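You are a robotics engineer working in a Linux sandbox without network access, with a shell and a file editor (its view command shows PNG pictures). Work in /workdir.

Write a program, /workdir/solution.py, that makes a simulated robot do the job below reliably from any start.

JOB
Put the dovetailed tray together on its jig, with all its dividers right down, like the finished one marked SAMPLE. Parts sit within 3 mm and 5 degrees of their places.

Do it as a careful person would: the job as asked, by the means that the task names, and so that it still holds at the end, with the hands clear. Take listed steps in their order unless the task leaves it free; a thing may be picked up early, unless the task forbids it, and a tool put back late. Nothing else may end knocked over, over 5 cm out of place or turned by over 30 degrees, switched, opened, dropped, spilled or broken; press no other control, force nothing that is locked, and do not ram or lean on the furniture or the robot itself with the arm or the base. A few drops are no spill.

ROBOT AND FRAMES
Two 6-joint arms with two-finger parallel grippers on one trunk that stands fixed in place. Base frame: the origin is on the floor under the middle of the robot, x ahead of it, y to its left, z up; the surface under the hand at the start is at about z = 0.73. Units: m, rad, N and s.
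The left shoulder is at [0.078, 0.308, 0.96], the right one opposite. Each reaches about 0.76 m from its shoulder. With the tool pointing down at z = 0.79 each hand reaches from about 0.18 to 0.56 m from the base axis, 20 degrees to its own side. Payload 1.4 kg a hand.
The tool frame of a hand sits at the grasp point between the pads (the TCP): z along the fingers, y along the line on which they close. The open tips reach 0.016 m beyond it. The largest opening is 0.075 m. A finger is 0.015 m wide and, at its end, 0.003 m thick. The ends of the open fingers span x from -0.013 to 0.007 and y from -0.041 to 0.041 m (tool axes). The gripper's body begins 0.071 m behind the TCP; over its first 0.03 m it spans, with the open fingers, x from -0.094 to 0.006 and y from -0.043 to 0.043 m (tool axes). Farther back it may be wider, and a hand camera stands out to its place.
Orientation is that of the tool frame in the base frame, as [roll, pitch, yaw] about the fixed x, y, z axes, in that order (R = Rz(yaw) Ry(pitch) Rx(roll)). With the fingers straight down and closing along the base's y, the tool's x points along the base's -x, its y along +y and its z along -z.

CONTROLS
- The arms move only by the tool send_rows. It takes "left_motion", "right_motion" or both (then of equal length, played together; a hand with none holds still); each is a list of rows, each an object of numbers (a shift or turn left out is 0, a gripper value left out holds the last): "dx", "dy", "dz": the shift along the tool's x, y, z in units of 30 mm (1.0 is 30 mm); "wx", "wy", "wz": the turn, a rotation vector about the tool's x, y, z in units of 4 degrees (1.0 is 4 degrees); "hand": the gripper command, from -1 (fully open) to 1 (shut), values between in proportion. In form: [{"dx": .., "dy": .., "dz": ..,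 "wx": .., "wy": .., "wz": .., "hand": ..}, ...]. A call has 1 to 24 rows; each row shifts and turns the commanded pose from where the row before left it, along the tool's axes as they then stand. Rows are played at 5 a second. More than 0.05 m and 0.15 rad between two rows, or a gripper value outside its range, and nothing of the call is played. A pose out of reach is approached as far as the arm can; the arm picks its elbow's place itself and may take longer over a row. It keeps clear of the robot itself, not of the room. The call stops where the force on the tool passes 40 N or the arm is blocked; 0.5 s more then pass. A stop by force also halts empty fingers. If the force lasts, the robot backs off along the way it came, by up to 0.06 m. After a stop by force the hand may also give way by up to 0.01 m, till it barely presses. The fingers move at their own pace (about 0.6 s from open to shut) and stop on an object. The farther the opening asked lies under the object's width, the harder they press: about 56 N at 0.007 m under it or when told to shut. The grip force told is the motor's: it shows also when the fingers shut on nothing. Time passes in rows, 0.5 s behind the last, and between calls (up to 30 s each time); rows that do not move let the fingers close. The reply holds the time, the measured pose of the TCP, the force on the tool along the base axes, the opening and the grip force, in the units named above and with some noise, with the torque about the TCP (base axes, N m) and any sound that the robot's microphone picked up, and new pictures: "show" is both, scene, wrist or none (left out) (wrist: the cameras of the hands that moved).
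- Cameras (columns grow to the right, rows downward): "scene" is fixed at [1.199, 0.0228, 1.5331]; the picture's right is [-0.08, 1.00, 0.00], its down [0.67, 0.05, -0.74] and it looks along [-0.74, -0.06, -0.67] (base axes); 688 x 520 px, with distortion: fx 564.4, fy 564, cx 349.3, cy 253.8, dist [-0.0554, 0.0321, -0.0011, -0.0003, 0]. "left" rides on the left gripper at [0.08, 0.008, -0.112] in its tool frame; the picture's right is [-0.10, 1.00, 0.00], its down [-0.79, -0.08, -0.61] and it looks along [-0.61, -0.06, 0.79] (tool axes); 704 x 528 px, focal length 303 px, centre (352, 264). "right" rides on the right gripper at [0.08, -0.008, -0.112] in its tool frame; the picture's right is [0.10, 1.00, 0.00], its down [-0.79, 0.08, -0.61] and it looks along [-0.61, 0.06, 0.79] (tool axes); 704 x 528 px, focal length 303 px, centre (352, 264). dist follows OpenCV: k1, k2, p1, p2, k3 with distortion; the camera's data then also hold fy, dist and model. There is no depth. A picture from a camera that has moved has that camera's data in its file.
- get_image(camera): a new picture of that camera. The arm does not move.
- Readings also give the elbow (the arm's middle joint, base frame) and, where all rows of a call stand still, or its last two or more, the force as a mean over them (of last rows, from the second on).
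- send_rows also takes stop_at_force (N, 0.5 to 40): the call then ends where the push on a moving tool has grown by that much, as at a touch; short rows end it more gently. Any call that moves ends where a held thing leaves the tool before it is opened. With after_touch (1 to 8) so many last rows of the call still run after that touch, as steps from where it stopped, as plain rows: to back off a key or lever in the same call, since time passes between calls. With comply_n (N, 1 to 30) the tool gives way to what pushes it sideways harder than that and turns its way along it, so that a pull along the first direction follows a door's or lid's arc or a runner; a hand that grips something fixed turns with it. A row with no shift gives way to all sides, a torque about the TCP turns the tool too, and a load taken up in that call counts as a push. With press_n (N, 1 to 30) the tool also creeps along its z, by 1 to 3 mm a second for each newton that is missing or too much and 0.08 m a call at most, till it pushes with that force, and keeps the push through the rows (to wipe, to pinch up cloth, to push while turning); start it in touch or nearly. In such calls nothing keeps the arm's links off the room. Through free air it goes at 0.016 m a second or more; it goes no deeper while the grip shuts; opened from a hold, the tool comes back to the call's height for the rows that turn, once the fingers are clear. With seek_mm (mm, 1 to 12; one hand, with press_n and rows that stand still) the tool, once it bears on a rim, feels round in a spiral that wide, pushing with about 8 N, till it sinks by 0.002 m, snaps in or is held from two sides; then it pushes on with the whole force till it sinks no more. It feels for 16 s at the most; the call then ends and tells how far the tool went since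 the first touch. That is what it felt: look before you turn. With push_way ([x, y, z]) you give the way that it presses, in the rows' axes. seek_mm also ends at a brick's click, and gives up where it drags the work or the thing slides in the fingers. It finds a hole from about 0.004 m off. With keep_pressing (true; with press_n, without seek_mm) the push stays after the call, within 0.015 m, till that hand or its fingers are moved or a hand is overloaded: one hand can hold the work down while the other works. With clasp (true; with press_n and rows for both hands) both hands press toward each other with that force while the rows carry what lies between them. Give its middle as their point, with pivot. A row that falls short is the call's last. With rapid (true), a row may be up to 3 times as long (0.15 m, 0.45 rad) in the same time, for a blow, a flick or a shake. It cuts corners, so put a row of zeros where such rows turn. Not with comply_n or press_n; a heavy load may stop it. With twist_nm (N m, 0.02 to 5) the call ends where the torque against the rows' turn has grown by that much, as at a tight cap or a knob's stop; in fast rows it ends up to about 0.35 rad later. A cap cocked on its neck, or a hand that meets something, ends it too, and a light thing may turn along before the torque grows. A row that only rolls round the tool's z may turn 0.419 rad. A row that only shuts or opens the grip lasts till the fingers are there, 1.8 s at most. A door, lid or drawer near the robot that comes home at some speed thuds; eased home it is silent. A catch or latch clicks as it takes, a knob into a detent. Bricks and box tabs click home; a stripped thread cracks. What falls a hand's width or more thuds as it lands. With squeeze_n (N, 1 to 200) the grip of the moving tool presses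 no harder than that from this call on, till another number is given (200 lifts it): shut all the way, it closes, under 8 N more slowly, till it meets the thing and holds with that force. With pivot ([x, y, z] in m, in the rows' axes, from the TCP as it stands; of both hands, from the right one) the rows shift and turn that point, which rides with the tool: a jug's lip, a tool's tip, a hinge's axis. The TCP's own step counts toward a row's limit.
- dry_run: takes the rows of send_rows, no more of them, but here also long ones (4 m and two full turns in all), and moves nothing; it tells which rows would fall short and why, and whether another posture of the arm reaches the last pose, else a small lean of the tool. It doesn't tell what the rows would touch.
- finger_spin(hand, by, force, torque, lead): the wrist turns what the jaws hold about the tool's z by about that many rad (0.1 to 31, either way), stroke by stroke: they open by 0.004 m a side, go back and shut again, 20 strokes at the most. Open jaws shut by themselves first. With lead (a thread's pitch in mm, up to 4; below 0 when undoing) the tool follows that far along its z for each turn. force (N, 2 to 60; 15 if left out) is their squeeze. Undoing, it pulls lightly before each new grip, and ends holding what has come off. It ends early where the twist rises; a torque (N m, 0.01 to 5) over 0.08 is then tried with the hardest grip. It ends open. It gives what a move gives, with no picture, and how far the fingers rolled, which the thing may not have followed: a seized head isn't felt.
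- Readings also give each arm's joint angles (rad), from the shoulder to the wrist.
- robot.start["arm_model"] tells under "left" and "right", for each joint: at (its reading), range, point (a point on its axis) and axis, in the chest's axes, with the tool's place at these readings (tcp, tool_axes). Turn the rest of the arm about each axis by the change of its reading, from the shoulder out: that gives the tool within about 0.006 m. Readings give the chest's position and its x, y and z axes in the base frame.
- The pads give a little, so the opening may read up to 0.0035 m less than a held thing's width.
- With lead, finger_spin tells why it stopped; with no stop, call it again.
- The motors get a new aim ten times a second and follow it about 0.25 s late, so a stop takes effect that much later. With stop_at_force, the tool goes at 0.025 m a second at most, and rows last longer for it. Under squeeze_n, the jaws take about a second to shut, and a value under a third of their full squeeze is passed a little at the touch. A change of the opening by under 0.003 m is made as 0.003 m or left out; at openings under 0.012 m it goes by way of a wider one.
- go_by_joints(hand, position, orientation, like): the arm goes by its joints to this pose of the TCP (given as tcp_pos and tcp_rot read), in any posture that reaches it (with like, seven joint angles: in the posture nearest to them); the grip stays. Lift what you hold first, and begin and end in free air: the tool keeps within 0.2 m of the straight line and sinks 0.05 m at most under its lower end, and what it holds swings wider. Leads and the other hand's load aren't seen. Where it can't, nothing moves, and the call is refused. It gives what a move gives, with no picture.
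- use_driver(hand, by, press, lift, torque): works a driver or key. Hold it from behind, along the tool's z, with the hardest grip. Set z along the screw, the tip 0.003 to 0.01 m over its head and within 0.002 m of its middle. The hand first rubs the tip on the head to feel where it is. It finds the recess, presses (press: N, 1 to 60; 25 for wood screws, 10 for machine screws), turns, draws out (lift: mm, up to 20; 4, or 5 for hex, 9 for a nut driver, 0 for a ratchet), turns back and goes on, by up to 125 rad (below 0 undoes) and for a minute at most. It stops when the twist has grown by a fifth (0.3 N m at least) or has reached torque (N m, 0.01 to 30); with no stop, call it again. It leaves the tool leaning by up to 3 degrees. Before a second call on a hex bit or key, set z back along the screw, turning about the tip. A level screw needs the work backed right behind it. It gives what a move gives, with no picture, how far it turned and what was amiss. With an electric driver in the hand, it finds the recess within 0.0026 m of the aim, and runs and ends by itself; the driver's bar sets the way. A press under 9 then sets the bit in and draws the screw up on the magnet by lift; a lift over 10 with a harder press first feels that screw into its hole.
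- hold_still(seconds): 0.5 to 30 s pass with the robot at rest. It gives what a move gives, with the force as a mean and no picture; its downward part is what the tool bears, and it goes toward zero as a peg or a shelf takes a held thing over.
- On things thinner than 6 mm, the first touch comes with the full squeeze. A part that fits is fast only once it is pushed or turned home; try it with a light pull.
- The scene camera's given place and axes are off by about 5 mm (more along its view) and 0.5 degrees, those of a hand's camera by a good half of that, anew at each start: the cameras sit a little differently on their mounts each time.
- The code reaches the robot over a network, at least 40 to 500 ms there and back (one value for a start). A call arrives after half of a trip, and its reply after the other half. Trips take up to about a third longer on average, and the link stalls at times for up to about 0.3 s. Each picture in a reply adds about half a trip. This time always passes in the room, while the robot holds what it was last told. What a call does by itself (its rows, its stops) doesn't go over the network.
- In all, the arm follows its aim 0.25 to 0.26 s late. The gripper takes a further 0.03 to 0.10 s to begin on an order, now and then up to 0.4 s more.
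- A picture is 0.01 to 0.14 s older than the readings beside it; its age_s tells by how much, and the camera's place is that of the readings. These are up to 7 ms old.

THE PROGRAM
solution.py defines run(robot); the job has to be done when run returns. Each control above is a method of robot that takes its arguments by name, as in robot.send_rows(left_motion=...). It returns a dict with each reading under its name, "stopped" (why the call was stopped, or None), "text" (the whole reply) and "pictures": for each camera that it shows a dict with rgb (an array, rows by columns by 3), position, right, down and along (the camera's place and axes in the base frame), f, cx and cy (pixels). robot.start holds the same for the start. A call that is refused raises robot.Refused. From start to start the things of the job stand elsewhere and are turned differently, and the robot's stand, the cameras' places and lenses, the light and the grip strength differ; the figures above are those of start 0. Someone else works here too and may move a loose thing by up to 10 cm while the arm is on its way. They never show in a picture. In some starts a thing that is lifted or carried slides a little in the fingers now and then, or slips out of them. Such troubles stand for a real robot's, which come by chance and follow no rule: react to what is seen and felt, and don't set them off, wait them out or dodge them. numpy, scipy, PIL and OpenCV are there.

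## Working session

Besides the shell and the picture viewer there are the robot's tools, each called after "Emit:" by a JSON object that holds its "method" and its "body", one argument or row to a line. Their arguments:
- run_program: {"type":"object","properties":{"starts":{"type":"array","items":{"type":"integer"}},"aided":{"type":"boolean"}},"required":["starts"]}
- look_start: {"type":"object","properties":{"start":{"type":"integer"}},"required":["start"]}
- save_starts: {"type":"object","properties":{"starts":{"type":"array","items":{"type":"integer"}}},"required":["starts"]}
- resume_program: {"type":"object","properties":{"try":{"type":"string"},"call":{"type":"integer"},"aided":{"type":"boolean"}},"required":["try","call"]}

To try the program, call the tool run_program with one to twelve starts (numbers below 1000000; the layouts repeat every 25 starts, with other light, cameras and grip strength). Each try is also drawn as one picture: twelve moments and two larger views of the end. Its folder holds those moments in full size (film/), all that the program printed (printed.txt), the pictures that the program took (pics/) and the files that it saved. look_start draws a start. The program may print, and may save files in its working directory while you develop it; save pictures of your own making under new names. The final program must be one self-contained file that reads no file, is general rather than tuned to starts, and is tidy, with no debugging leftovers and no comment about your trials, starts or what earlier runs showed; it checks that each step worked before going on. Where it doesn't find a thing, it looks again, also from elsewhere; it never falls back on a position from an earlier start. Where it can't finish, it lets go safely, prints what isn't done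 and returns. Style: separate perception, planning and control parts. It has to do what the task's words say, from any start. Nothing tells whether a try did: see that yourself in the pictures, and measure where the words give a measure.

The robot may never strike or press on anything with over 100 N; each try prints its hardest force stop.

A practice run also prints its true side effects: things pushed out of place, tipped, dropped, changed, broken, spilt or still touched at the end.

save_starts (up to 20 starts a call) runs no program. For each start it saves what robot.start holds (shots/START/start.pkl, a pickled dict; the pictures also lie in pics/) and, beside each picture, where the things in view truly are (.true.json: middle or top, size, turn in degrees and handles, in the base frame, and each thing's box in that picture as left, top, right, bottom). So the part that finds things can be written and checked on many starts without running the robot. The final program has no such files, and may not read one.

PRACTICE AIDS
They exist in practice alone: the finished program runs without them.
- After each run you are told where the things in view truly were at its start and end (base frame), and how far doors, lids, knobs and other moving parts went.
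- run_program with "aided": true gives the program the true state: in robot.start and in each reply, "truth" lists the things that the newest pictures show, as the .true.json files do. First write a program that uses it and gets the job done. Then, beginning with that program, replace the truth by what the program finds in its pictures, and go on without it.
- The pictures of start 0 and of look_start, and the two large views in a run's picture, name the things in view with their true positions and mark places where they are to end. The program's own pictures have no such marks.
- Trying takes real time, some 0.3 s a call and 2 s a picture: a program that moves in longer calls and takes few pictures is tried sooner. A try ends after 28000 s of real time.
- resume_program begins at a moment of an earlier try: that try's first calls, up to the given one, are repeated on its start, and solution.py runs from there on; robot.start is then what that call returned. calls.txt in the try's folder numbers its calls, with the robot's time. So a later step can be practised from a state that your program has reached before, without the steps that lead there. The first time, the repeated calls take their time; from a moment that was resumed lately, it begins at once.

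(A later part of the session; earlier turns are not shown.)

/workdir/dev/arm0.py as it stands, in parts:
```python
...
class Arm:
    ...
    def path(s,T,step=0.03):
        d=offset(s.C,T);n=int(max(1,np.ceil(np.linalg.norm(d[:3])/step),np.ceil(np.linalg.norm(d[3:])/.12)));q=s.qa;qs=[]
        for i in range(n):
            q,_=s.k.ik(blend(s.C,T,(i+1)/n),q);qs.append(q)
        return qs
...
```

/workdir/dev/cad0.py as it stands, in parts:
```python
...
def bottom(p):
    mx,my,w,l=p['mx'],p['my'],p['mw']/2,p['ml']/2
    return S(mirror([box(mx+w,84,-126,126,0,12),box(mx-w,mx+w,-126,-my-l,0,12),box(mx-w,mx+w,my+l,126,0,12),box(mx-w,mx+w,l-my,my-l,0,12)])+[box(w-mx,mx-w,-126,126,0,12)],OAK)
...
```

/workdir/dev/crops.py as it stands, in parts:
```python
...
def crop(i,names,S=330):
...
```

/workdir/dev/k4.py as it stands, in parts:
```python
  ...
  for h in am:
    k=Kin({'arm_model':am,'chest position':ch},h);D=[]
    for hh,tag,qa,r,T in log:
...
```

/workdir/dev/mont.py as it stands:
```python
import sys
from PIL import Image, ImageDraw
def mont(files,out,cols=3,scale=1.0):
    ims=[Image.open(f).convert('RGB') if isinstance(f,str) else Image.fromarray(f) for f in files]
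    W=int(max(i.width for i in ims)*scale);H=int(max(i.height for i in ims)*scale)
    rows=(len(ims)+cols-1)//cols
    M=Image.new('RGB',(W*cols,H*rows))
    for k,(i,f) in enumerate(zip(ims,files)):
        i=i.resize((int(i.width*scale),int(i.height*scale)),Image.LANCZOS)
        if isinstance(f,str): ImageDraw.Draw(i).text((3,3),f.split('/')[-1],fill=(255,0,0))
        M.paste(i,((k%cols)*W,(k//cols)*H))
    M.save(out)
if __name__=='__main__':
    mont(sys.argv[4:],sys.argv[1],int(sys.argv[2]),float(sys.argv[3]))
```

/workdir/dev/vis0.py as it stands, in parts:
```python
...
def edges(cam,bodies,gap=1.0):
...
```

View /workdir/pics/a.png

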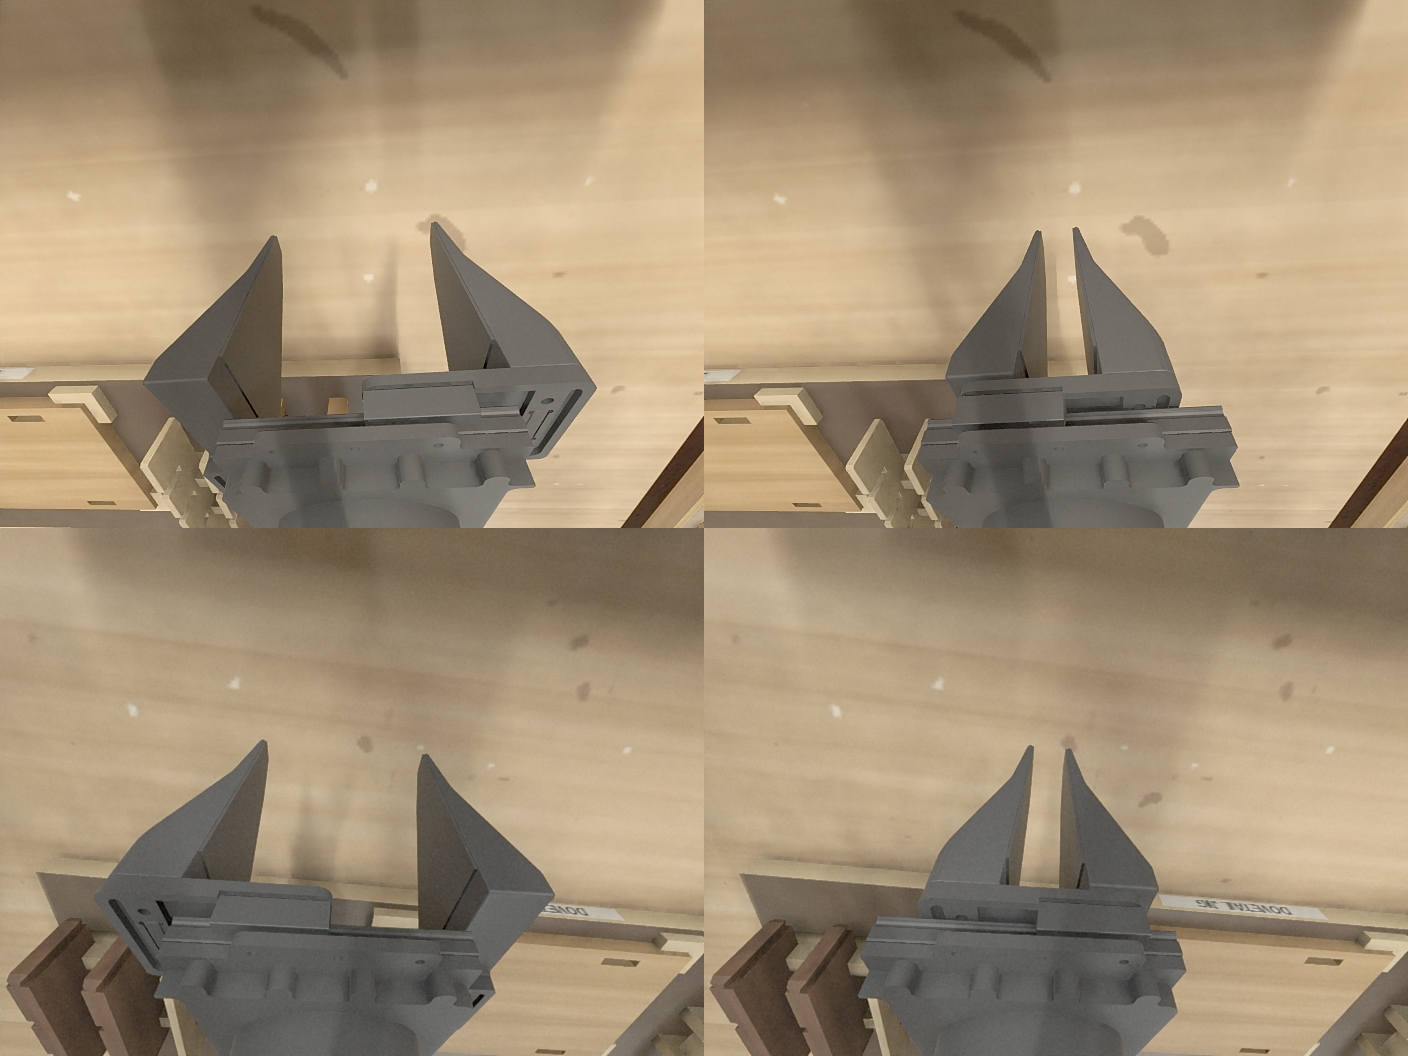

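```bash
cd /workdir && rm -f dev/cams0.pkl dev/cams1.pkl && cat > src/a_geom.py <<'E'
"""Assembles the dovetailed tray on its jig: sides, ends, long dividers, short dividers.

Perception fits models of the jig, the parts and the fingers to the edges in each picture.
Planning picks, for every part, the arms, grasps and set-downs that carry it to its seat.
Control steers the soft arms by what the hand cameras see and checks every step.
"""
import itertools
import math
from collections import namedtuple

import cv2
import numpy as np
from scipy.spatial import ConvexHull
from scipy.spatial.transform import Rotation

MM = 0.001
DEG = math.pi / 180
HANDS = ("left", "right")


# ============================================================================
# Rigid transforms
# ============================================================================

def turn(vector):
    """Rotation matrix of a rotation vector."""
    return cv2.Rodrigues(np.asarray(vector, float))[0]


def rotvec(rotation):
    return Rotation.from_matrix(rotation).as_rotvec()


def pose(position=(0, 0, 0), rotation=None):
    out = np.eye(4)
    out[:3, 3] = position
    if rotation is not None:
        out[:3, :3] = rotation
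    return out


def shift(x=0.0, y=0.0, z=0.0):
    return pose((x, y, z))


def spin(x=0.0, y=0.0, z=0.0):
    return pose(rotation=turn((x, y, z)))


def inverse(t):
    return pose(-t[:3, :3].T @ t[:3, 3], t[:3, :3].T)


def apply(t, points):
    return np.asarray(points) @ t[:3, :3].T + t[:3, 3]


def nudge(step):
    """Pose of a six-vector: shift, then rotation vector."""
    return pose(step[:3], turn(step[3:]))


def offset(a, b):
    """Six-vector that leads from pose a to pose b, in the axes of a."""
    d = inverse(a) @ b
    return np.r_[d[:3, 3], rotvec(d[:3, :3])]


def blend(a, b, share):
    return a @ nudge(offset(a, b) * share)


def spread(mm, degrees):
    """Six-vector from lengths in mm and angles in degrees, each one number or three."""
    return np.r_[np.broadcast_to(mm, 3) * MM, np.broadcast_to(degrees, 3) * DEG]


def heading(t):
    return math.atan2(t[1, 0], t[0, 0])


def wrapped(angle):
    return (angle + math.pi) % (2 * math.pi) - math.pi


def unit(vector):
    return vector / np.linalg.norm(vector)


class Frame:
    """A pose within a parent frame, with the solid that sits there, if any."""

    def __init__(self, local, parent=None, shape=None):
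        self.local, self.parent, self.shape = local, parent, shape

    @property
    def world(self):
        return self.parent.world @ self.local if self.parent else self.local

    def put(self, world):
        self.local = inverse(self.parent.world) @ world if self.parent else world

    def attach(self, parent):
        world = self.world
        self.parent = parent
        self.put(world)

    def rides_on(self, other):
        return self is other or (self.parent is not None and self.parent.rides_on(other))
E
cat > src/b_model.py <<'E'
from a_geom import *


# ============================================================================
# Models of the jig, the parts and the gripper (drawn in mm)
# ============================================================================

TABLE, BOARD, PLY, OAK, WALNUT, BIRCH, METAL = range(7)
ALBEDO = np.array([[215, 180, 135], [85, 72, 70], [170, 140, 95], [195, 150, 95],
                   [105, 72, 58], [200, 185, 145], [60, 62, 66]], float)
SAMPLE_STEP = 1.2 * MM


class Shape:
    """A solid made of convex pieces, with points sampled along its true edges."""

    def __init__(self, pieces, material, traced=True):
        self.material, self.traced = material, traced
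        planes, points, tangents, ranks = [], [], [], []
        pieces = [np.array(piece, float) * MM for piece in pieces]
        for piece in pieces:
            hull = ConvexHull(piece)
            faces = hull.equations
            planes.append(faces[np.unique(np.round(faces, 5) + 0.0, axis=0, return_index=True)[1]])
            for face, neighbours in enumerate(hull.neighbors):
                for corner, other in enumerate(neighbours):
                    a, b = piece[np.delete(hull.simplices[face], corner)]
                    count = int(np.linalg.norm(b - a) / SAMPLE_STEP)
                    if other > face and faces[face, :3] @ faces[other, :3] < 0.99 and count > 1:
                        points.append(a + np.outer((np.arange(count) + 0.5) / count, b - a))
                        tangents.append(np.tile(unit(b - a), (count, 1)))
                        ranks.append(np.arange(count) - count // 2)
        most = max(map(len, planes))
        self.planes = np.array([np.vstack([p] + [p[:1]] * (most - len(p))) for p in planes], np.float32)
        self.low, self.high = np.vstack(pieces).min(0), np.vstack(pieces).max(0)
        points, tangents, ranks = map(np.concatenate, (points, tangents, ranks))
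        keep = self._creased(points, tangents)
        keep[np.setdiff1d(np.arange(len(points)), np.unique(np.round(points, 5) + 0.0, axis=0, return_index=True)[1])] = False
        self.points, self.tangents, self.ranks = points[keep], tangents[keep], ranks[keep]
        self.probes = self.points[self.ranks % 4 == 0]

    def _creased(self, points, tangents):
        """Tells edges of the whole solid from mere seams between its pieces."""
        a = np.cross(tangents, (0.31, 0.57, 0.76))
        a /= np.linalg.norm(a, axis=1)[:, None]
        b = np.cross(tangents, a)
        inside = sum(self.distance(points + 0.05 * MM * (a * math.cos(t) + b * math.sin(t))) < 0
                     for t in np.arange(24) * math.pi / 12)
        return (inside != 12) & (inside != 24)

    def distance(self, points):
        """Lower bound of each point's distance from the solid; below zero inside."""
        heights = points.astype(np.float32) @ self.planes[..., :3].reshape(-1, 3).T + self.planes[..., 3].ravel()
        return heights.reshape(len(points), *self.planes.shape[:2]).max(2).min(1)

    def gap(self, points, enough):
        near = points[((points > self.low - enough) & (points < self.high + enough)).all(1)]
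        return min(enough, self.distance(near).min()) if len(near) else enough

    def cast(self, origin, rays):
        """Indices of the rays that may hit, with depth and normal of their first hit."""
        with np.errstate(all="ignore"):
            a, b = (self.low - origin) / rays, (self.high - origin) / rays
            far = np.maximum(a, b).min(1)
            index = np.flatnonzero((np.minimum(a, b).max(1) <= far) & (far > 0))
            normals = self.planes[..., :3]
            slope = (rays[index].astype(np.float32) @ normals.reshape(-1, 3).T).reshape(-1, *normals.shape[:2])
            crossing = -(normals @ origin.astype(np.float32) + self.planes[..., 3]) / slope
            entries = np.where(slope < 0, crossing, -np.inf)
            depth = entries.max(2)
            depth[(depth > np.where(slope >= 0, crossing, np.inf).min(2)) | (depth <= 0)] = np.inf
        piece, row = depth.argmin(1), np.arange(len(index))
        return index, depth[row, piece], normals[piece, entries[row, piece].argmax(1)]


def box(x0, x1, y0, y1, z0, z1):
    return list(itertools.product((x0, x1), (y0, y1), (z0, z1)))


def prism(outline, z0, z1):
    return [(x, y, z) for x, y in outline for z in (z0, z1)]


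def mirrored(pieces):
    return pieces + [[(-x, y, z) for x, y, z in piece] for piece in pieces]


def side_shape():
    half = [box(23.4, 56.6, 3, 7, 0, 48), box(63.4, 80, 3, 7, 0, 48), box(55, 85, -4, 4, -8, 0),
            prism([(80, -0.3), (80, 7), (100.05, 7), (97.95, -0.3)], 0, 48),
            prism([(120, -0.3), (120, 7), (107.95, 7), (110.05, -0.3)], 0, 48)]
    middle = [box(-120, 120, -7, -0.3, 0, 48), box(-80, 80, -0.3, 3, 0, 48), box(-16.6, 16.6, 3, 7, 0, 48)]
    return Shape(mirrored(half) + middle, OAK)


def end_shape():
    tail = (prism([(63.6, -3.4), (63.6, 3.4), (71, 5.45), (71, -5.45)], 4.4, 43.6)
            + prism([(63.6, -2.2), (63.6, 2.2), (69.5, 4.2), (69.5, -4.2)], 0, 48))
    middle = [box(-63.6, 63.6, -7, 3, 0, 48), box(-18.1, 18.1, 3, 7, 0, 48)]
    return Shape(mirrored([box(24.9, 63.6, 3, 7, 0, 48), tail]) + middle, WALNUT)


def divider_shape(length, slots, web):
    def octagon(x0, x1, z0, z1, cut):
        return [(x0 + cut, z0), (x1 - cut, z0), (x1, z0 + cut), (x1, z1 - cut),
                (x1 - cut, z1), (x0 + cut, z1), (x0, z1 - cut), (x0, z0 + cut)]

    def tooth(x0, x1):
        return ([(x, y, z) for x, z in octagon(x0, x1, 0, 40, 1.6) for y in (-2.5, 2.5)]
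                + [(x, y, z) for x, z in octagon(x0 + 0.5, x1 - 0.5, 0.5, 39.5, 1.35) for y in (-3, 3)])

    cuts = [-length / 2] + [slot + wall for slot in slots for wall in (-3.4, 3.4)] + [length / 2]
    teeth = [tooth(a, b) for a, b in zip(cuts[::2], cuts[1::2])]
    return Shape(teeth + [box(6 - length / 2, length / 2 - 6, -3, 3, *web)], BIRCH)


def bottom_shape():
    half = [box(75.4, 84, -126, 126, 0, 12), box(66.6, 75.4, -126, -85.4, 0, 12),
            box(66.6, 75.4, -54.6, 54.6, 0, 12), box(66.6, 75.4, 85.4, 126, 0, 12)]
    return Shape(mirrored(half) + [box(-66.6, 66.6, -126, 126, 0, 12)], OAK)


def corner_blocks_shape():
    return Shape(mirrored([piece for s in (-1, 1) for piece in (
        box(84.8, 96.4, s * 100.7, s * 138.4, 0, 8), box(58.7, 84.8, s * 126.8, s * 138.4, 0, 8))]), BIRCH)


def rack_shape(rails, y0, y1, slots):
    cuts = [y0] + [y + s * (width + 1.3) / 2 for y, width in slots for s in (-1, 1)] + [y1]
    pieces = [box(x - 6.9, x + 6.9, y0, y1, 0, 10) for x in rails]
    pieces += [box(x - 6.9, x + 6.9, a, b, 10, 23.8) for x in rails for a, b in zip(cuts[::2], cuts[1::2])]
    return Shape(pieces, BIRCH)


# A finger in sections along the tool's z: z, near x, far x, inner y and outer y from the pad's plane.
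FINGER = [(16, 0.4, -4, 1.6, 2), (10, 6.3, -4.6, 0.1, 2.8), (0, 5.9, -14.8, 0.1, 4.7), (-20, 7.3, -32, 1.1, 7.7),
          (-40, 6.3, -48, 2, 17.3), (-56, 6.8, -60, 2.9, 23.3), (-66, 3.3, -70, 1.4, 25.5)]


def finger_shape(sign):
    rings = [[(x, sign * y, z) for x in (near, far) for y in (inner, outer)] for z, near, far, inner, outer in FINGER]
    return Shape([a + b for a, b in zip(rings, rings[1:])], METAL)


FINGER_SHAPES = [finger_shape(1), finger_shape(-1)]
CARRIAGE_SHAPES = [Shape([box(-75, 7, -s * 36, s * 28, -82, -62)], METAL, traced=False) for s in (1, -1)]
PALM_SHAPE = Shape([box(-96, 9, -46, 46, -104, -69), box(-80, 4, -38, 38, -200, -104)], METAL, traced=False)
CAMERA_SHAPE = Shape([box(0, 102, -28, 28, -135, -92)], METAL, traced=False)

# A part's frame: x along it, y through it toward its grooves, z up from its foot.
Kind = namedtuple("Kind", "name shape length thickness height sink reversible")
SIDE = Kind("side", side_shape(), 240 * MM, 14 * MM, 48 * MM, 8 * MM, False)
END = Kind("end", end_shape(), 142 * MM, 14 * MM, 48 * MM, 48 * MM, False)
LONG = Kind("long divider", divider_shape(201, (-60, -20, 20, 60), (1, 19.5)), 201 * MM, 6 * MM, 40 * MM, 48 * MM, True)
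SHORT = Kind("short divider", divider_shape(135, (-21.5, 21.5), (20.5, 39)), 135 * MM, 6 * MM, 40 * MM, 48 * MM, True)

# The jig's frame: on the board's top, under the middle of the tray's bottom, y along the board.
BOARD_HEIGHT = 20 * MM
FLOOR = 12 * MM
BOTTOM_SHAPE = bottom_shape()
JIG_SHAPES = [
    Shape([box(-102, 162, -390, 390, -20, 0)], BOARD),
    corner_blocks_shape(),
    rack_shape((5, 55), 185, 355, [(200, 6), (244, 6), (290, 14), (340, 14)]),
    rack_shape((-37, 37), -376, -153, [(-361, 14), (-316, 14), (-276, 6), (-240, 6), (-204, 6), (-168, 6)])]


def spot(x, y, z, degrees):
    return shift(x * MM, y * MM, z * MM) @ spin(z=degrees * DEG)


SLOTS = ([(SIDE, spot(30, y, 10, 0)) for y in (290, 340)] + [(END, spot(0, y, 10, 180)) for y in (-316, -361)]
         + [(LONG, spot(30, y, 10, 0)) for y in (200, 244)]
         + [(SHORT, spot(0, y, 10, 0)) for y in (-168, -204, -240, -276)])

# A seat's hosts are the seats of the parts that hold its two ends; a side is held by the bottom.
Seat = namedtuple("Seat", "name kind spot hosts")
SEATS = [
    Seat("far side", SIDE, spot(71, 0, 12, 90), ()),
    Seat("near side", SIDE, spot(-71, 0, 12, -90), ()),
    Seat("right end", END, spot(0, -104, 12, 0), ("near side", "far side")),
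    Seat("left end", END, spot(0, 104, 12, 180), ("far side", "near side")),
    Seat("far long divider", LONG, spot(21.5, 0, 12, 90), ("right end", "left end")),
    Seat("near long divider", LONG, spot(-21.5, 0, 12, 90), ("right end", "left end")),
] + [Seat(f"short divider {i + 1}", SHORT, spot(0, y, 12, 0), ("near side", "far side"))
     for i, y in enumerate((60, 20, -20, -60))]
E
cat > src/c_vision.py <<'E'
from b_model import *


# ============================================================================
# Perception: fitting the models to the edges in a picture
# ============================================================================

class Outline:
    """Points on the edges that a picture should show."""

    def __init__(self, bodies, owner, points, tangents, contrast, clean):
        self.bodies, self.owner, self.points, self.tangents = bodies, owner, points, tangents
        self.contrast, self.clean = contrast, clean

    def of(self, bodies):
        return np.isin(self.owner, [i for i, body in enumerate(self.bodies) if body in bodies])

    def riding_on(self, frame):
        return np.array([body.rides_on(frame) for body in self.bodies])[self.owner]


class View:
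    """One picture, with the frame of the camera that took it."""

    def __init__(self, picture, camera):
        self.camera = camera
        self.focal = np.array([picture["f"], picture.get("fy", picture["f"])])
        self.centre = np.array([picture["cx"], picture["cy"]]) - 0.5
        self.rgb = np.asarray(picture["rgb"])
        if np.any(picture.get("dist", 0)):
            matrix = np.array([[self.focal[0], 0, self.centre[0]], [0, self.focal[1], self.centre[1]], [0, 0, 1]])
            self.rgb = cv2.undistort(self.rgb, matrix, np.asarray(picture["dist"], float))
        self.image = cv2.GaussianBlur(self.rgb.astype(np.float32), (0, 0), 0.6)
        self.size = np.array(self.rgb.shape[1::-1])
        self._maps = {}

    def project(self, points):
        return points[..., :2] / points[..., 2:] * self.focal + self.centre

    def rays(self, pixels):
        return np.column_stack([(pixels - self.centre) / self.focal, np.ones(len(pixels))])

    def cast(self, bodies, pixels):
        """Depth, normal and index of the body seen at each pixel (-1 for none)."""
        rays, camera = self.rays(pixels), self.camera.world
        depth, normal, owner = np.full(len(rays), np.inf), np.zeros((len(rays), 3)), np.full(len(rays), -1)
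        for i, body in enumerate(bodies):
            world = body.world
            seen_from = inverse(world) @ camera
            index, far, facing = body.shape.cast(seen_from[:3, 3], rays @ seen_from[:3, :3].T)
            nearer = far < depth[index]
            index = index[nearer]
            depth[index], normal[index], owner[index] = far[nearer], facing[nearer] @ world[:3, :3].T, i
        return depth, normal, owner

    def locate(self, bodies, owner, points, tangents):
        """Camera coordinates, pixels and image normals of edge points, and the pixels that a metre of edge takes."""
        to_camera = inverse(self.camera.world)
        poses = np.array([to_camera @ body.world for body in bodies])[owner]
        place = np.einsum("nij,nj->ni", poses[:, :3, :3], points) + poses[:, :3, 3]
        place[:, 2] = np.maximum(place[:, 2], 1e-4)
        pixels = self.project(place)
        along = self.project(place + 1e-5 * np.einsum("nij,nj->ni", poses[:, :3, :3], tangents)) - pixels
        stretch = np.linalg.norm(along, axis=1) + 1e-12
        return place, pixels, along[:, ::-1] * (-1, 1) / stretch[:, None], stretch / 1e-5

    def outline(self, bodies, only=None, spacing=5.0):
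        """The visible edges of the bodies (or of some of them), about `spacing` pixels from point to point."""
        traced = [(i, body.shape) for i, body in enumerate(bodies) if body.shape.traced and (not only or body in only)]
        owner = np.concatenate([np.full(len(shape.points), i) for i, shape in traced])
        points, tangents, ranks = (np.concatenate([getattr(shape, name) for _, shape in traced])
                                   for name in ("points", "tangents", "ranks"))
        place, pixels, normal, stretch = self.locate(bodies, owner, points, tangents)
        every = np.clip(np.round(spacing / (stretch * SAMPLE_STEP)), 1, 40).astype(int)
        keep = np.flatnonzero((place[:, 2] > 0.03) & (ranks % every == 0) & (stretch * place[:, 2] > 0.1 * self.focal[0])
                              & ((pixels > 5) & (pixels < self.size - 6)).all(1))
        keep = keep[self.cast(bodies, pixels[keep])[0] > place[keep, 2] - 0.5 * MM]
        across = np.array([-2.5, -0.3, 0.3, 2.5])[:, None, None] * normal[keep]
        depth, facing, seen = self.cast(bodies, (pixels[keep] + across).reshape(-1, 2))
        depth, facing, seen = np.minimum(depth, 9).reshape(4, -1), facing.reshape(4, -1, 3), seen.reshape(4, -1)
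        material = np.array([body.shape.material for body in bodies] + [TABLE])[seen]
        upward = np.where(seen < 0, 1, facing[..., 2])
        material[(material == BOARD) & (upward < 0.5)] = PLY
        colour = ALBEDO[material] * (0.62 + 0.38 * np.clip(upward, 0, 1))[..., None]

        def alike(a, b):
            return (seen[a] == seen[b]) & (((facing[a] - facing[b]) ** 2).sum(1) < 0.1)

        edge = (~alike(1, 2) | (np.abs(depth[1] - depth[2]) > 4 * MM)) & (seen[1:3] == owner[keep]).any(0)
        edge &= (material[1:3] != METAL).any(0)
        edge &= np.array([body.shape.traced for body in bodies] + [True])[seen].all(0)
        edge &= (material[1:3] != METAL).all(0) | (np.array([b.shape.material for b in bodies])[owner[keep]] == METAL)
        clean = alike(0, 1) & alike(2, 3)
        keep = keep[edge]
        return Outline(bodies, owner[keep], points[keep], tangents[keep], (colour[2] - colour[1])[edge], clean[edge])

    def match(self, pixels, normal, contrast, reach):
        """Offset along each normal to the picture's best-fitting edge, and that edge's strength."""
        steps = np.arange(-reach - 1.5, reach + 1.51, 0.5)
        line = pixels[:, None] + steps[None, :, None] * normal[:, None]
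        along = normal[:, None, ::-1] * (1, -1)
        profile = sum(cv2.remap(self.image, (line + k * along).astype(np.float32), None, cv2.INTER_CUBIC,
                                borderMode=cv2.BORDER_REPLICATE) for k in (-1.5, 0, 1.5)) / 3
        slope, steps = profile[:, 2:] - profile[:, :-2], steps[2:-2]
        size = np.linalg.norm(contrast, axis=1)[:, None]
        signed = (slope * (contrast / (size + 1e-9))[:, None]).sum(2)
        score = np.where(size > 60, signed, np.linalg.norm(slope, axis=2))
        before, here, after = score[:, :-2], score[:, 1:-1], score[:, 2:]
        peak = (here > before) & (here >= after) & (here > 5)
        merit = np.where(peak, np.sqrt(np.abs(here)) * np.exp(-0.5 * (steps / (0.7 * reach)) ** 2), 0)
        best = np.arange(len(pixels)), merit.argmax(1)
        found = merit[best] > 0
        fine = 0.25 * (before[best] - after[best]) / np.minimum(before[best] - 2 * here[best] + after[best], -1e-6)
        return np.where(found, steps[best[1]] + fine, 0), np.where(found, here[best], 0)

    def edge_maps(self, blur):
        """For 12 directions, how near each pixel is to an edge brightening that way; then 6 for either way."""
        if 0 not in self._maps:
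            smooth = np.log(cv2.GaussianBlur(self.image, (0, 0), 0.9) + 15)
            gx, gy = (cv2.Sobel(smooth, cv2.CV_32F, *order) / 8 for order in ((1, 0), (0, 1)))
            channel = (gx ** 2 + gy ** 2).argmax(2)[..., None]
            gx, gy = (np.take_along_axis(g, channel, 2)[..., 0] for g in (gx, gy))
            size = np.hypot(gx, gy) + 1e-6
            strength = np.clip(size / 0.035 - 0.3, 0, 1)
            maps = [np.clip((gx * math.cos(a) + gy * math.sin(a)) / size, 0, 1) ** 8 * strength
                    for a in np.arange(12) * math.pi / 6]
            self._maps[0] = [m.astype(np.float32) for m in maps + [maps[i] + maps[i + 6] for i in range(6)]]
        if blur not in self._maps:
            square = np.ones((int(blur) | 1,) * 2, np.uint8)
            self._maps[blur] = np.array([cv2.GaussianBlur(cv2.dilate(m, square), (0, 0), 0.6 * blur)
                                         for m in self._maps[0]])
        return self._maps[blur]


def camera_pose(picture):
    axes = np.column_stack([picture["right"], picture["down"], picture["along"]])
    return pose(picture["position"], Rotation.from_matrix(axes).as_matrix())


def measure(view, outline, reach):
    place, pixels, normal, _ = view.locate(outline.bodies, outline.owner, outline.points, outline.tangents)
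    if not len(place):
        return place, normal, np.zeros(0), np.zeros(0)
    return (place, normal) + view.match(pixels, normal, outline.contrast, reach)


def fit(view, bodies, beliefs, reaches=(5, 3, 2, 2), only=None):
    """Moves the frames in `beliefs`, a dict of frame: (expected local pose, spread), onto the picture's edges."""
    frames = list(beliefs)
    stiffness = np.concatenate([beliefs[frame][1] for frame in frames]) ** -2.0
    outline, moved = None, math.inf
    for reach in reaches:
        if moved > 1.0:
            outline, moved = view.outline(bodies, only), 0.0
        place, normal, miss, strength = measure(view, outline, reach)
        scaled = normal * view.focal / place[:, 2:]
        gradient = np.column_stack([scaled, -(scaled * place[:, :2]).sum(1) / place[:, 2]])
        columns = []
        for frame in frames:
            seen = inverse(view.camera.world) @ frame.world
            sign = outline.riding_on(frame).astype(float) - view.camera.rides_on(frame)
            pull = gradient @ seen[:3, :3] * sign[:, None]
            columns += [pull, np.cross((place - seen[:3, 3]) @ seen[:3, :3], pull)]
        jacobian = np.hstack(columns)
        expected = np.concatenate([offset(frame.local, beliefs[frame][0]) for frame in frames])
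        trust = np.minimum(strength / 25, 1) * np.where(outline.clean, 1, 0.3)
        step = np.zeros(len(expected))
        for _ in range(6):
            weighted = jacobian.T * (trust / (1 + ((miss - jacobian @ step) * 5 / reach) ** 2))
            step = np.linalg.solve(weighted @ jacobian + np.diag(stiffness), weighted @ miss + stiffness * expected)
        for frame, change in zip(frames, step.reshape(-1, 6)):
            frame.local = frame.local @ nudge(change)
        moved += np.percentile(np.abs(jacobian @ step), 95) if len(miss) else 0
    return Evidence(view, view.outline(bodies, only) if moved > 1.0 else outline)


class Evidence:
    """How well a picture bears out the edges that the models predict."""

    def __init__(self, view, outline):
        self.outline = outline
        _, _, miss, strength = measure(view, outline, 2)
        self.found = (strength > 0) & (np.abs(miss) < 0.9)
        self.weight = np.clip(np.linalg.norm(outline.contrast, axis=1) / 60, 0.25, 1) * np.where(outline.clean, 1, 0.4)

    def amount(self, *bodies):
        return self.weight[self.outline.of(bodies)].sum()

    def support(self, *bodies):
        return (self.weight * self.found)[self.outline.of(bodies)].sum() / (self.amount(*bodies) + 2)


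def search(view, outline, pivot, span, blurs=(7, 5, 3, 2), tries=3000, keep=1):
    """Shifts and turns of the outline about a pivot, within a span, that lay it best onto the picture's edges.

    They are returned as transforms in the base frame, the best first.
    """
    rng = np.random.default_rng(0)
    place, _, normal, _ = view.locate(outline.bodies, outline.owner, outline.points, outline.tangents)
    size = np.linalg.norm(outline.contrast, axis=1)
    chosen = np.argsort(-rng.random(len(size)) * np.minimum(size + 20, 80) * (outline.clean + 0.5))[:250]
    if len(chosen) < 8:
        return [np.eye(4)]
    normal = normal[chosen] * np.where(outline.contrast[chosen].sum(1) < 0, -1, 1)[:, None]
    direction = np.round(np.arctan2(normal[:, 1], normal[:, 0]) * 6 / math.pi).astype(int)
    layer = np.where(size[chosen] > 60, direction % 12, 12 + direction % 6)
    seen = inverse(view.camera.world) @ pivot
    local = apply(inverse(seen), place[chosen])

    def project(steps):
        turns = seen[:3, :3] @ Rotation.from_rotvec(steps[:, 3:]).as_matrix()
        points = local @ turns.transpose(0, 2, 1) + apply(seen, steps[:, :3])[:, None]
        points[..., 2] = np.maximum(points[..., 2], 0.01)
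        return view.project(points)

    def score(steps, blur):
        pixels = np.clip(project(steps), 0, view.size - 1).round().astype(int)
        return view.edge_maps(blur)[layer, pixels[..., 1], pixels[..., 0]].mean(1)

    base = project(np.zeros((1, 6)))
    pixels_per_unit = np.median(np.linalg.norm(project(np.eye(6) * 1e-4) - base, axis=2), axis=1) / 1e-4 + 1e-6
    steps = np.vstack([np.zeros(6), rng.uniform(-1, 1, (tries, 6)) * span])
    scores = np.concatenate([score(chunk, blurs[0]) for chunk in np.array_split(steps, tries // 2000 + 1)])
    steps = steps[np.argsort(-scores)[:40]]
    for blur in np.repeat(blurs, 2):
        jitter = rng.normal(size=(len(steps), 30, 6)) * np.minimum(span / 3, 0.5 * blur / pixels_per_unit)
        jitter[:, 0] = 0
        trials = np.clip(steps[:, None] + jitter, -1.2 * span, 1.2 * span)
        scores = score(trials.reshape(-1, 6), blur).reshape(len(steps), -1)
        steps = trials[np.arange(len(steps)), scores.argmax(1)][np.argsort(-scores.max(1))]
        steps = steps[:max(12, len(steps) * 3 // 4)]
    pixels, distinct = project(steps), [0]
    for i in range(1, len(steps)):
        if all(np.median(np.linalg.norm(pixels[i] - pixels[j], axis=1)) > 5 for j in distinct):
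            distinct.append(i)
    return [pivot @ nudge(steps[i]) @ inverse(pivot) for i in distinct[:keep]]
E
cat > src/d_kinematics.py <<'E'
from c_vision import *


# ============================================================================
# Kinematics
# ============================================================================

JOINTS = [0, 1, 3, 4, 5, 6]
SWING, SHOULDER, ELBOW, PITCH, ROLL, TWIST = range(6)


def read_tool(reply, hand):
    return pose(reply[hand + "_tcp_pos"], Rotation.from_euler("xyz", reply[hand + "_tcp_rot"]).as_matrix())


def angle_about(axis, a, b):
    """Angle that turns vector a toward vector b about an axis."""
    across = axis[0] * (a[1] * b[2] - a[2] * b[1]) + axis[1] * (a[2] * b[0] - a[0] * b[2]) \
        + axis[2] * (a[0] * b[1] - a[1] * b[0])
    return math.atan2(across, a @ b - (a @ axis) * (b @ axis))


class Kinematics:
    """An arm with a vertical swing, three parallel pitch joints, and a roll and a twist that cross."""

    def __init__(self, start, hand):
        model = start["arm_model"][hand]
        chest = pose(start["chest position"], Rotation.from_matrix(np.array(start["chest axes"]).T).as_matrix())
        self.rest = np.array(model["at"])[JOINTS]
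        self.limits = np.array(model["range"])[JOINTS]
        self.points = apply(chest, np.array(model["point"])[JOINTS])
        self.axes = np.array([unit(chest[:3, :3] @ model["axis"][j]) for j in JOINTS])
        self.tool = chest @ pose(model["tcp"], Rotation.from_matrix(np.array(model["tool_axes"]).T).as_matrix())
        self.wrist = self.points[TWIST] + self.axes[TWIST] * (self.axes[TWIST] @ (self.points[ROLL] - self.points[TWIST]))
        self.wrist_in_tool = apply(inverse(self.tool), self.wrist)
        self.upper, self.fore = np.diff(self.points[SHOULDER:PITCH + 1], axis=0)
        self.straight = self.rest[ELBOW] - angle_about(self.axes[ELBOW], self.upper, self.fore)

    def chain(self, q):
        """Pose of the tool, and point and direction of every joint's axis."""
        rotation, position, points, axes = np.eye(3), np.zeros(3), [], []
        for axis, point, angle in zip(self.axes, self.points, q - self.rest):
            points.append(rotation @ point + position)
            axes.append(rotation @ axis)
            rotation = rotation @ turn(axis * angle)
            position = points[-1] - rotation @ point
        return pose(position, rotation) @ self.tool, np.array(points), np.array(axes)

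    def forward(self, q):
        return self.chain(q)[0]

    def jacobian(self, q, point=None):
        tool, points, axes = self.chain(q)
        return np.vstack([np.cross(axes, (tool[:3, 3] if point is None else point) - points).T, axes.T])

    def inverse(self, tool):
        """Joint angles, elbow up, for a pose of the tool; None where it is too far."""
        swing, pitch, roll, twist = self.axes[[SWING, PITCH, ROLL, TWIST]]
        base = self.points[SWING]
        wrist = apply(tool, self.wrist_in_tool) - base
        q = np.zeros(6)
        q[SWING] = angle_about(swing, self.wrist - base, wrist)
        back = turn(-swing * q[SWING])
        rotation = back @ tool[:3, :3] @ self.tool[:3, :3].T
        pointing = rotation @ twist
        level = np.cross(pitch, roll) * np.sign(np.cross(pitch, roll) @ twist)
        q[ROLL] = angle_about(roll, twist, level * math.sqrt(max(0, 1 - (pointing @ pitch) ** 2)) + pitch * (pointing @ pitch))
        rolled = turn(roll * q[ROLL])
        total = angle_about(pitch, rolled @ twist, pointing)
        pitched = turn(pitch * total)
        q[TWIST] = angle_about(twist, roll, (pitched @ rolled).T @ rotation @ roll)
        reach = back @ wrist + base - pitched @ (self.wrist - self.points[PITCH]) - self.points[SHOULDER]
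        a, b = np.linalg.norm(self.upper), np.linalg.norm(self.fore)
        bend = (reach @ reach - a * a - b * b) / (2 * a * b)
        if abs(bend) > 1:
            return None
        q[ELBOW] = self.straight + math.acos(bend) - self.rest[ELBOW]
        q[SHOULDER] = angle_about(pitch, self.upper + turn(pitch * q[ELBOW]) @ self.fore, reach)
        q[PITCH] = total - q[SHOULDER] - q[ELBOW]
        return wrapped(q + self.rest)

    def margin(self, q):
        """Angle left to the nearest joint limit or to the straight elbow."""
        if q is None:
            return -1.0
        return min((q - self.limits[:, 0]).min(), (self.limits[:, 1] - q).min(), (q[ELBOW] - self.straight - 0.15) / 2)

    def read(self, reply, hand):
        """Joint angles of a reply, refined by its finer reading of the tool's position."""
        q = np.array(reply[hand + "_joint angles"])[JOINTS]
        model, read = self.forward(q), read_tool(reply, hand)
        weight = np.r_[[1 / 0.00008] * 3, [1 / 0.0004] * 3]
        error = np.r_[read[:3, 3] - model[:3, 3], rotvec(read[:3, :3] @ model[:3, :3].T)]
        system = np.vstack([self.jacobian(q) * weight[:, None], np.eye(6) / 0.0004])
        return q + np.linalg.lstsq(system, np.r_[error * weight, np.zeros(6)], rcond=None)[0]


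class Calibration:
    """Learns from the hand camera where the tool truly is for given joint readings."""

    PRIOR = np.r_[[0.025] * 6, 0.0, 0.04, 0.06, 0.1, 0.1, 0.0, spread(8, 0.4), spread(2, 0.4)]
    RIPPLE, NOISE = spread(2, 0.3), spread(1.2, 0.2)

    def __init__(self, kinematics):
        self.kinematics, self.samples = kinematics, []
        self.weights = self.last_miss = None

    def _features(self, q):
        """Effects on the tool of offsets of the joints, their sag, and offsets of the base and of the tool."""
        tool, points, axes = self.kinematics.chain(q)
        levers = np.cross(axes, tool[:3, 3] - points)
        joints = np.vstack([levers.T, axes.T])
        base, hand = np.eye(6), np.kron(np.eye(2), tool[:3, :3])
        base[:3, 3:] = np.cross(np.eye(3), tool[:3, 3] - points[SHOULDER]).T
        return np.hstack([joints, joints * levers[:, 2], base, hand]) * self.PRIOR

    def _covariance(self, q, features):
        closeness = np.exp(-((self.qs - q) ** 2).sum(1) / (2 * 0.4 ** 2))
        return features @ self.features.T + np.kron(closeness, np.diag(self.RIPPLE ** 2))

    def _error(self, q):
        if self.weights is None:
            return np.zeros(6)
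        recent = math.exp(-((self.qs[-1] - q) ** 2).sum() / (2 * 0.3 ** 2))
        return self._covariance(q, self._features(q)) @ self.weights + recent * self.last_miss

    def add(self, q, true_tool):
        read = self.kinematics.forward(q)
        error = np.r_[true_tool[:3, 3] - read[:3, 3], rotvec(true_tool[:3, :3] @ read[:3, :3].T)]
        self.samples = [s for s in self.samples if np.abs(s[0] - q).max() > 0.06][-50:] + [(q, self._features(q), error)]
        self.qs = np.array([s[0] for s in self.samples])
        self.features = np.vstack([s[1] for s in self.samples])
        matrix = np.vstack([self._covariance(*s[:2]) for s in self.samples]) + np.diag(np.tile(self.NOISE ** 2, len(self.qs)))
        self.weights = np.linalg.solve(matrix, np.concatenate([s[2] for s in self.samples]))
        self.last_miss = self.weights[-6:] * self.NOISE ** 2

    def forward(self, q):
        read, error = self.kinematics.forward(q), self._error(q)
        return pose(read[:3, 3] + error[:3], turn(error[3:]) @ read[:3, :3])

    def inverse(self, tool, near):
        """Joint readings that put the true tool at a pose; None where it is too far."""
        q = near
        for _ in range(4):
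            error = self._error(q)
            solved = self.kinematics.inverse(pose(tool[:3, 3] - error[:3], turn(-error[3:]) @ tool[:3, :3]))
            if solved is None:
                return None
            q = solved
        return q
E
cat > dev/show.py <<'E'
import sys; sys.path.insert(0,'/workdir/src'); sys.path.insert(0,'/workdir/dev')
import numpy as np, cv2
from mont import mont
def draw(view,ev,s=1,crop=None,gamma=0.7):
    o=ev.outline;_,uv,_,_=view.locate(o.bodies,o.owner,o.points,o.tangents)
    im=cv2.resize((255*(view.rgb/255.)**gamma).astype('uint8'),None,fx=s,fy=s,interpolation=cv2.INTER_CUBIC)
    for (u,v),c in zip(uv,ev.found): cv2.circle(im,(int(((u+.5)*s-.5)*8),int(((v+.5)*s-.5)*8)),6 if s>1 else 3,(0,255,0) if c else (255,0,0),-1,cv2.LINE_AA,3)
    if crop: im=im[crop[1]*s:crop[3]*s,crop[0]*s:crop[2]*s]
    return im
E
cat > dev/t1.py <<'E'
from show import *
import time,pickle,json,glob
t=time.time()
from d_kinematics import *
print('import',time.time()-t,[len(k.shape.points) for k in (SIDE,END,LONG,SHORT)])
s=pickle.load(open('shots/0/start.pkl','rb'))
rng=np.random.default_rng(0)
for h in HANDS:
    k=Kinematics(s,h);worst=0;t=time.time()
    for i in range(300):
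        q=np.array([0,1,1.2,.7,1.57,0])+rng.uniform(-1,1,6)*[1,.6,.8,.7,.8,2]
        T=k.forward(q);q2=k.inverse(T);worst=max(worst,np.abs(offset(T,k.forward(q2))).max())
    print(h,worst,k.straight,(time.time()-t)/300)
ims=[]
for n in range(40):
    s=pickle.load(open(f'shots/{n}/start.pkl','rb'));t=time.time()
    tr=json.load(open(glob.glob(f'shots/{n}/pics/*scene.true.json')[0]))['things']
    c=[x for x in tr if 'bottom' in x['name']]
    jig=Frame(shift(.5,0,.75));bodies=[Frame(np.eye(4),jig,sh) for sh in JIG_SHAPES+[BOTTOM_SHAPE]]+[Frame(T,jig,k.shape) for k,T in SLOTS]
    v=View(s['pictures']['scene'],Frame(camera_pose(s['pictures']['scene'])))
    best=(0,None);o=v.outline(bodies);J0=jig.local
    for M in search(v,o,J0,spread((150,200,10),(0,0,15)),tries=20000,keep=3):
        jig.local=M@J0
        ev=fit(v,bodies,{jig:(pose((*jig.local[:2,3],.75))@spin(z=heading(jig.local)),spread((50,50,10),(.7,.7,10)))},(6,4,3,2,2))
        if ev.support(*bodies)>best[0]: best=(ev.support(*bodies),jig.local,ev)
    jig.local=best[1]
    print(n,round(best[0],2),int(best[2].amount(*bodies)),(jig.local[:3,3]*1000).round(),(rotvec(jig.local[:3,:3])/DEG).round(1),c[0]['centre'] if c else '',round(time.time()-t,1))
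E
PYTHONPATH=dev python dev/t1.py
```

```text
Traceback (most recent call last):
  File "/workdir/dev/t1.py", line 1, in <module>
    from show import *
  File "/workdir/dev/show.py", line 2, in <module>
    import numpy as np, cv2
ModuleNotFoundError: No module named 'cv2'
```

```bash
cd /workdir && python dev/t1.py
```

```text
import 0.584601640701294 [2358, 1416, 1992, 1344]
left 3.7444297179778374e-05 0.2402562010217617 0.0002963558832804362
right 4.3559693987171855e-05 0.24040486327659805 0.00028704007466634116
0 0.85 1072 [519. -93. 749.] [ 0.   0.3 -0. ]  0.6
1 0.82 1064 [525. -93. 754.] [0.4 0.1 0.1]  0.5
2 0.81 1024 [532.  16. 758.] [ 0.   0.3 -0.8]  0.6
3 0.93 1088 [482.  -4. 760.] [-0.5 -0.   0.2]  0.5
4 0.82 1022 [526. -40. 749.] [0.7 0.1 0. ]  0.6
5 0.81 1037 [489.  68. 763.] [0.6 0.4 0.1]  0.6
6 0.8 986 [483.  56. 754.] [ 0.2  0.1 -0.4] [0.48, 0.055, 0.756] 0.5
7 0.84 1106 [527. -40. 751.] [ 0.4 -0.   0.2]  0.7
8 0.77 908 [543. -40. 732.] [-0.7 -0.3 -0.5]  0.7
9 0.84 1049 [522.  60. 756.] [ 0.5  0.6 -0.1]  0.6
10 0.91 963 [481.  57. 743.] [ 0.2 -0.1 -0. ]  0.6
11 0.82 1122 [474.  51. 754.] [-0.3 -0.1 -0.2] [0.48, 0.055, 0.756] 0.7
12 0.81 928 [486.   0. 745.] [-0.2 -0.4  0.2]  0.7
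13 0.9 1070 [486.  56. 748.] [-0.2 -0.4  0.2]  0.6
14 0.77 595 [531. 108. 750.] [0.2 0.2 0. ] [0.53, 0.105, 0.756] 0.6
15 0.92 1013 [487.  -2. 742.] [ 0.1 -0.5  0. ]  0.6
16 0.87 918 [521. -10. 742.] [-0.7  0.2  0. ]  0.6
17 0.81 924 [531.  -5. 755.] [-0.3  0.2 -0.5]  0.7
18 0.81 994 [547. -43. 748.] [ 0.  -0.9 -0.3]  0.7
19 0.72 942 [475.  47. 748.] [ 0.  -0.1  0.3]  0.7
20 0.85 955 [532.   7. 754.] [ 0.3  0.1 -0.1]  0.7
21 0.94 1053 [524.  57. 757.] [-0.3  0.6 -0.1]  0.6
22 0.78 903 [468.  54. 749.] [-0.3  0.8  0. ]  0.7
23 0.94 957 [ 522. -105.  745.] [-0.2 -0.  -0.1]  0.6
24 0.93 1081 [480.   5. 756.] [-0.1  0.1 -0.1]  0.6
25 0.93 908 [ 536. -101.  756.] [-0.4 -0.1  0.1]  0.6
26 0.86 800 [528. -91. 758.] [ 0.  -0.1  0. ]  0.6
27 0.82 829 [550.   5. 739.] [-0.4 -0.6 -0.4]  0.6
28 0.85 975 [473.  14. 765.] [ 0.6 -0.1  0.3]  0.7
29 0.92 1073 [515. -42. 747.] [-0.   0.4 -0.4]  0.6
30 0.81 981 [483.  46. 752.] [-0.3 -0.3 -0.1]  0.6
31 0.74 895 [468.  65. 746.] [-0.   0.5 -0.4]  0.6
32 0.84 903 [537. -40. 743.] [ 0.1 -0.4  0. ]  0.7
33 0.8 918 [537. -46. 744.] [-0.1 -0.1 -0. ]  0.6
34 0.83 1100 [548.  66. 744.] [ 0.4 -0.9  0.2]  0.6
35 0.84 974 [474.  49. 761.] [-0.   0.1  0.3] [0.48, 0.055, 0.756] 0.6
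36 0.81 1010 [478.  47. 745.] [-0.5 -0.1 -0.2]  0.6
37 0.93 954 [478.   1. 740.] [ 0.2 -0.1  0.1]  0.5
38 0.85 979 [479.  56. 741.] [-0.2 -0.2  0.1]  0.6
39 0.89 857 [527.  95. 748.] [-0.4 -0.1 -0.4]  0.6
```

```bash
cd /workdir && python - <<'E'
import pickle,sys,numpy as np
sys.path.insert(0,'dev')
from mont import mont
odd=[]
for n in range(25):
    s=pickle.load(open(f'shots/{n}/start.pkl','rb'))
    print(n,np.round(s['left_tcp_pos'],2),np.round(s['right_tcp_pos'],2),np.round(s['pictures']['scene']['position'],2),s['chest position'])
    if s['left_tcp_pos'][1]<.35 or s['right_tcp_pos'][1]>-.35: odd.append(n)
print(odd)
mont([pickle.load(open(f'shots/{n}/start.pkl','rb'))['pictures']['scene']['rgb'] for n in range(25)],'pics/a.png',5,0.5)
E
```

```text
0 [0.29 0.42 1.01] [ 0.22 -0.5   0.96] [1.2  0.02 1.53] [-0.0, 0.0001, 0.9601]
1 [0.29 0.42 0.96] [ 0.22 -0.5   1.  ] [ 1.23 -0.29  1.45] [-0.0, 0.0001, 0.9601]
2 [0.27 0.46 1.  ] [ 0.26 -0.47  0.99] [1.21 0.28 1.47] [-0.0, 0.0, 0.9601]
3 [0.27 0.46 0.96] [ 0.26 -0.47  0.96] [0.47 0.68 1.58] [0.0001, 0.0001, 0.9599]
4 [0.28 0.44 0.98] [ 0.24 -0.49  1.  ] [ 0.51 -0.72  1.59] [0.0001, -0.0, 0.9599]
5 [0.25 0.48 0.96] [ 0.27 -0.45  1.02] [ 1.2  -0.07  1.5 ] [0.0001, 0.0, 0.9601]
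6 [0.3  0.14 1.01] [ 0.27 -0.45  0.96] [ 0.66 -0.65  1.58] [-0.0, -0.0, 0.96]
7 [0.28 0.44 0.96] [ 0.24 -0.49  1.01] [1.25 0.04 1.49] [0.0, 0.0001, 0.9602]
8 [0.28 0.44 0.98] [ 0.24 -0.49  0.96] [ 0.29 -0.72  1.57] [-0.0001, 0.0001, 0.96]
9 [0.26 0.48 1.  ] [ 0.27 -0.45  0.96] [1.29 0.21 1.4 ] [-0.0001, -0.0, 0.96]
10 [0.25 0.48 1.02] [ 0.27 -0.45  0.96] [0.54 0.65 1.63] [-0.0001, 0.0001, 0.96]
11 [0.3  0.15 0.96] [ 0.27 -0.45  0.96] [1.06 0.38 1.48] [-0.0, -0.0001, 0.9597]
12 [0.27 0.46 1.  ] [ 0.26 -0.47  0.96] [1.11 0.45 1.41] [-0.0001, 0.0, 0.96]
13 [0.25 0.48 1.  ] [ 0.27 -0.45  1.02] [0.65 0.75 1.49] [0.0001, 0.0001, 0.9599]
14 [0.33 0.21 0.96] [ 0.28 -0.43  0.96] [ 0.14 -0.47  1.68] [0.0001, 0.0001, 0.96]
15 [0.27 0.45 1.01] [ 0.26 -0.47  0.96] [0.53 0.64 1.61] [0.0, -0.0001, 0.96]
16 [0.27 0.45 0.96] [ 0.26 -0.47  0.98] [ 0.46 -0.57  1.73] [-0.0001, -0.0001, 0.9601]
17 [0.27 0.45 0.96] [ 0.26 -0.47  0.96] [ 0.36 -0.67  1.62] [0.0001, 0.0, 0.9601]
18 [0.28 0.43 0.96] [ 0.24 -0.48  1.02] [ 0.58 -0.75  1.58] [0.0001, -0.0001, 0.9601]
19 [0.25 0.48 0.96] [ 0.27 -0.45  0.96] [ 0.72 -0.61  1.6 ] [0.0, 0.0001, 0.9601]
20 [0.27 0.46 0.96] [ 0.26 -0.47  0.96] [ 0.6  -0.82  1.44] [-0.0001, -0.0001, 0.96]
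21 [0.25 0.48 0.99] [ 0.27 -0.45  0.96] [0.64 0.73 1.56] [-0.0001, 0.0001, 0.96]
22 [0.25 0.48 0.96] [ 0.27 -0.45  0.96] [ 0.68 -0.66  1.56] [0.0001, 0.0001, 0.9599]
23 [0.29 0.41 0.96] [ 0.23 -0.51  0.96] [0.47 0.53 1.7 ] [-0.0001, -0.0, 0.96]
24 [0.27 0.46 0.96] [ 0.26 -0.47  0.96] [0.51 0.68 1.59] [0.0, -0.0, 0.9599]
[6, 11, 14]
```

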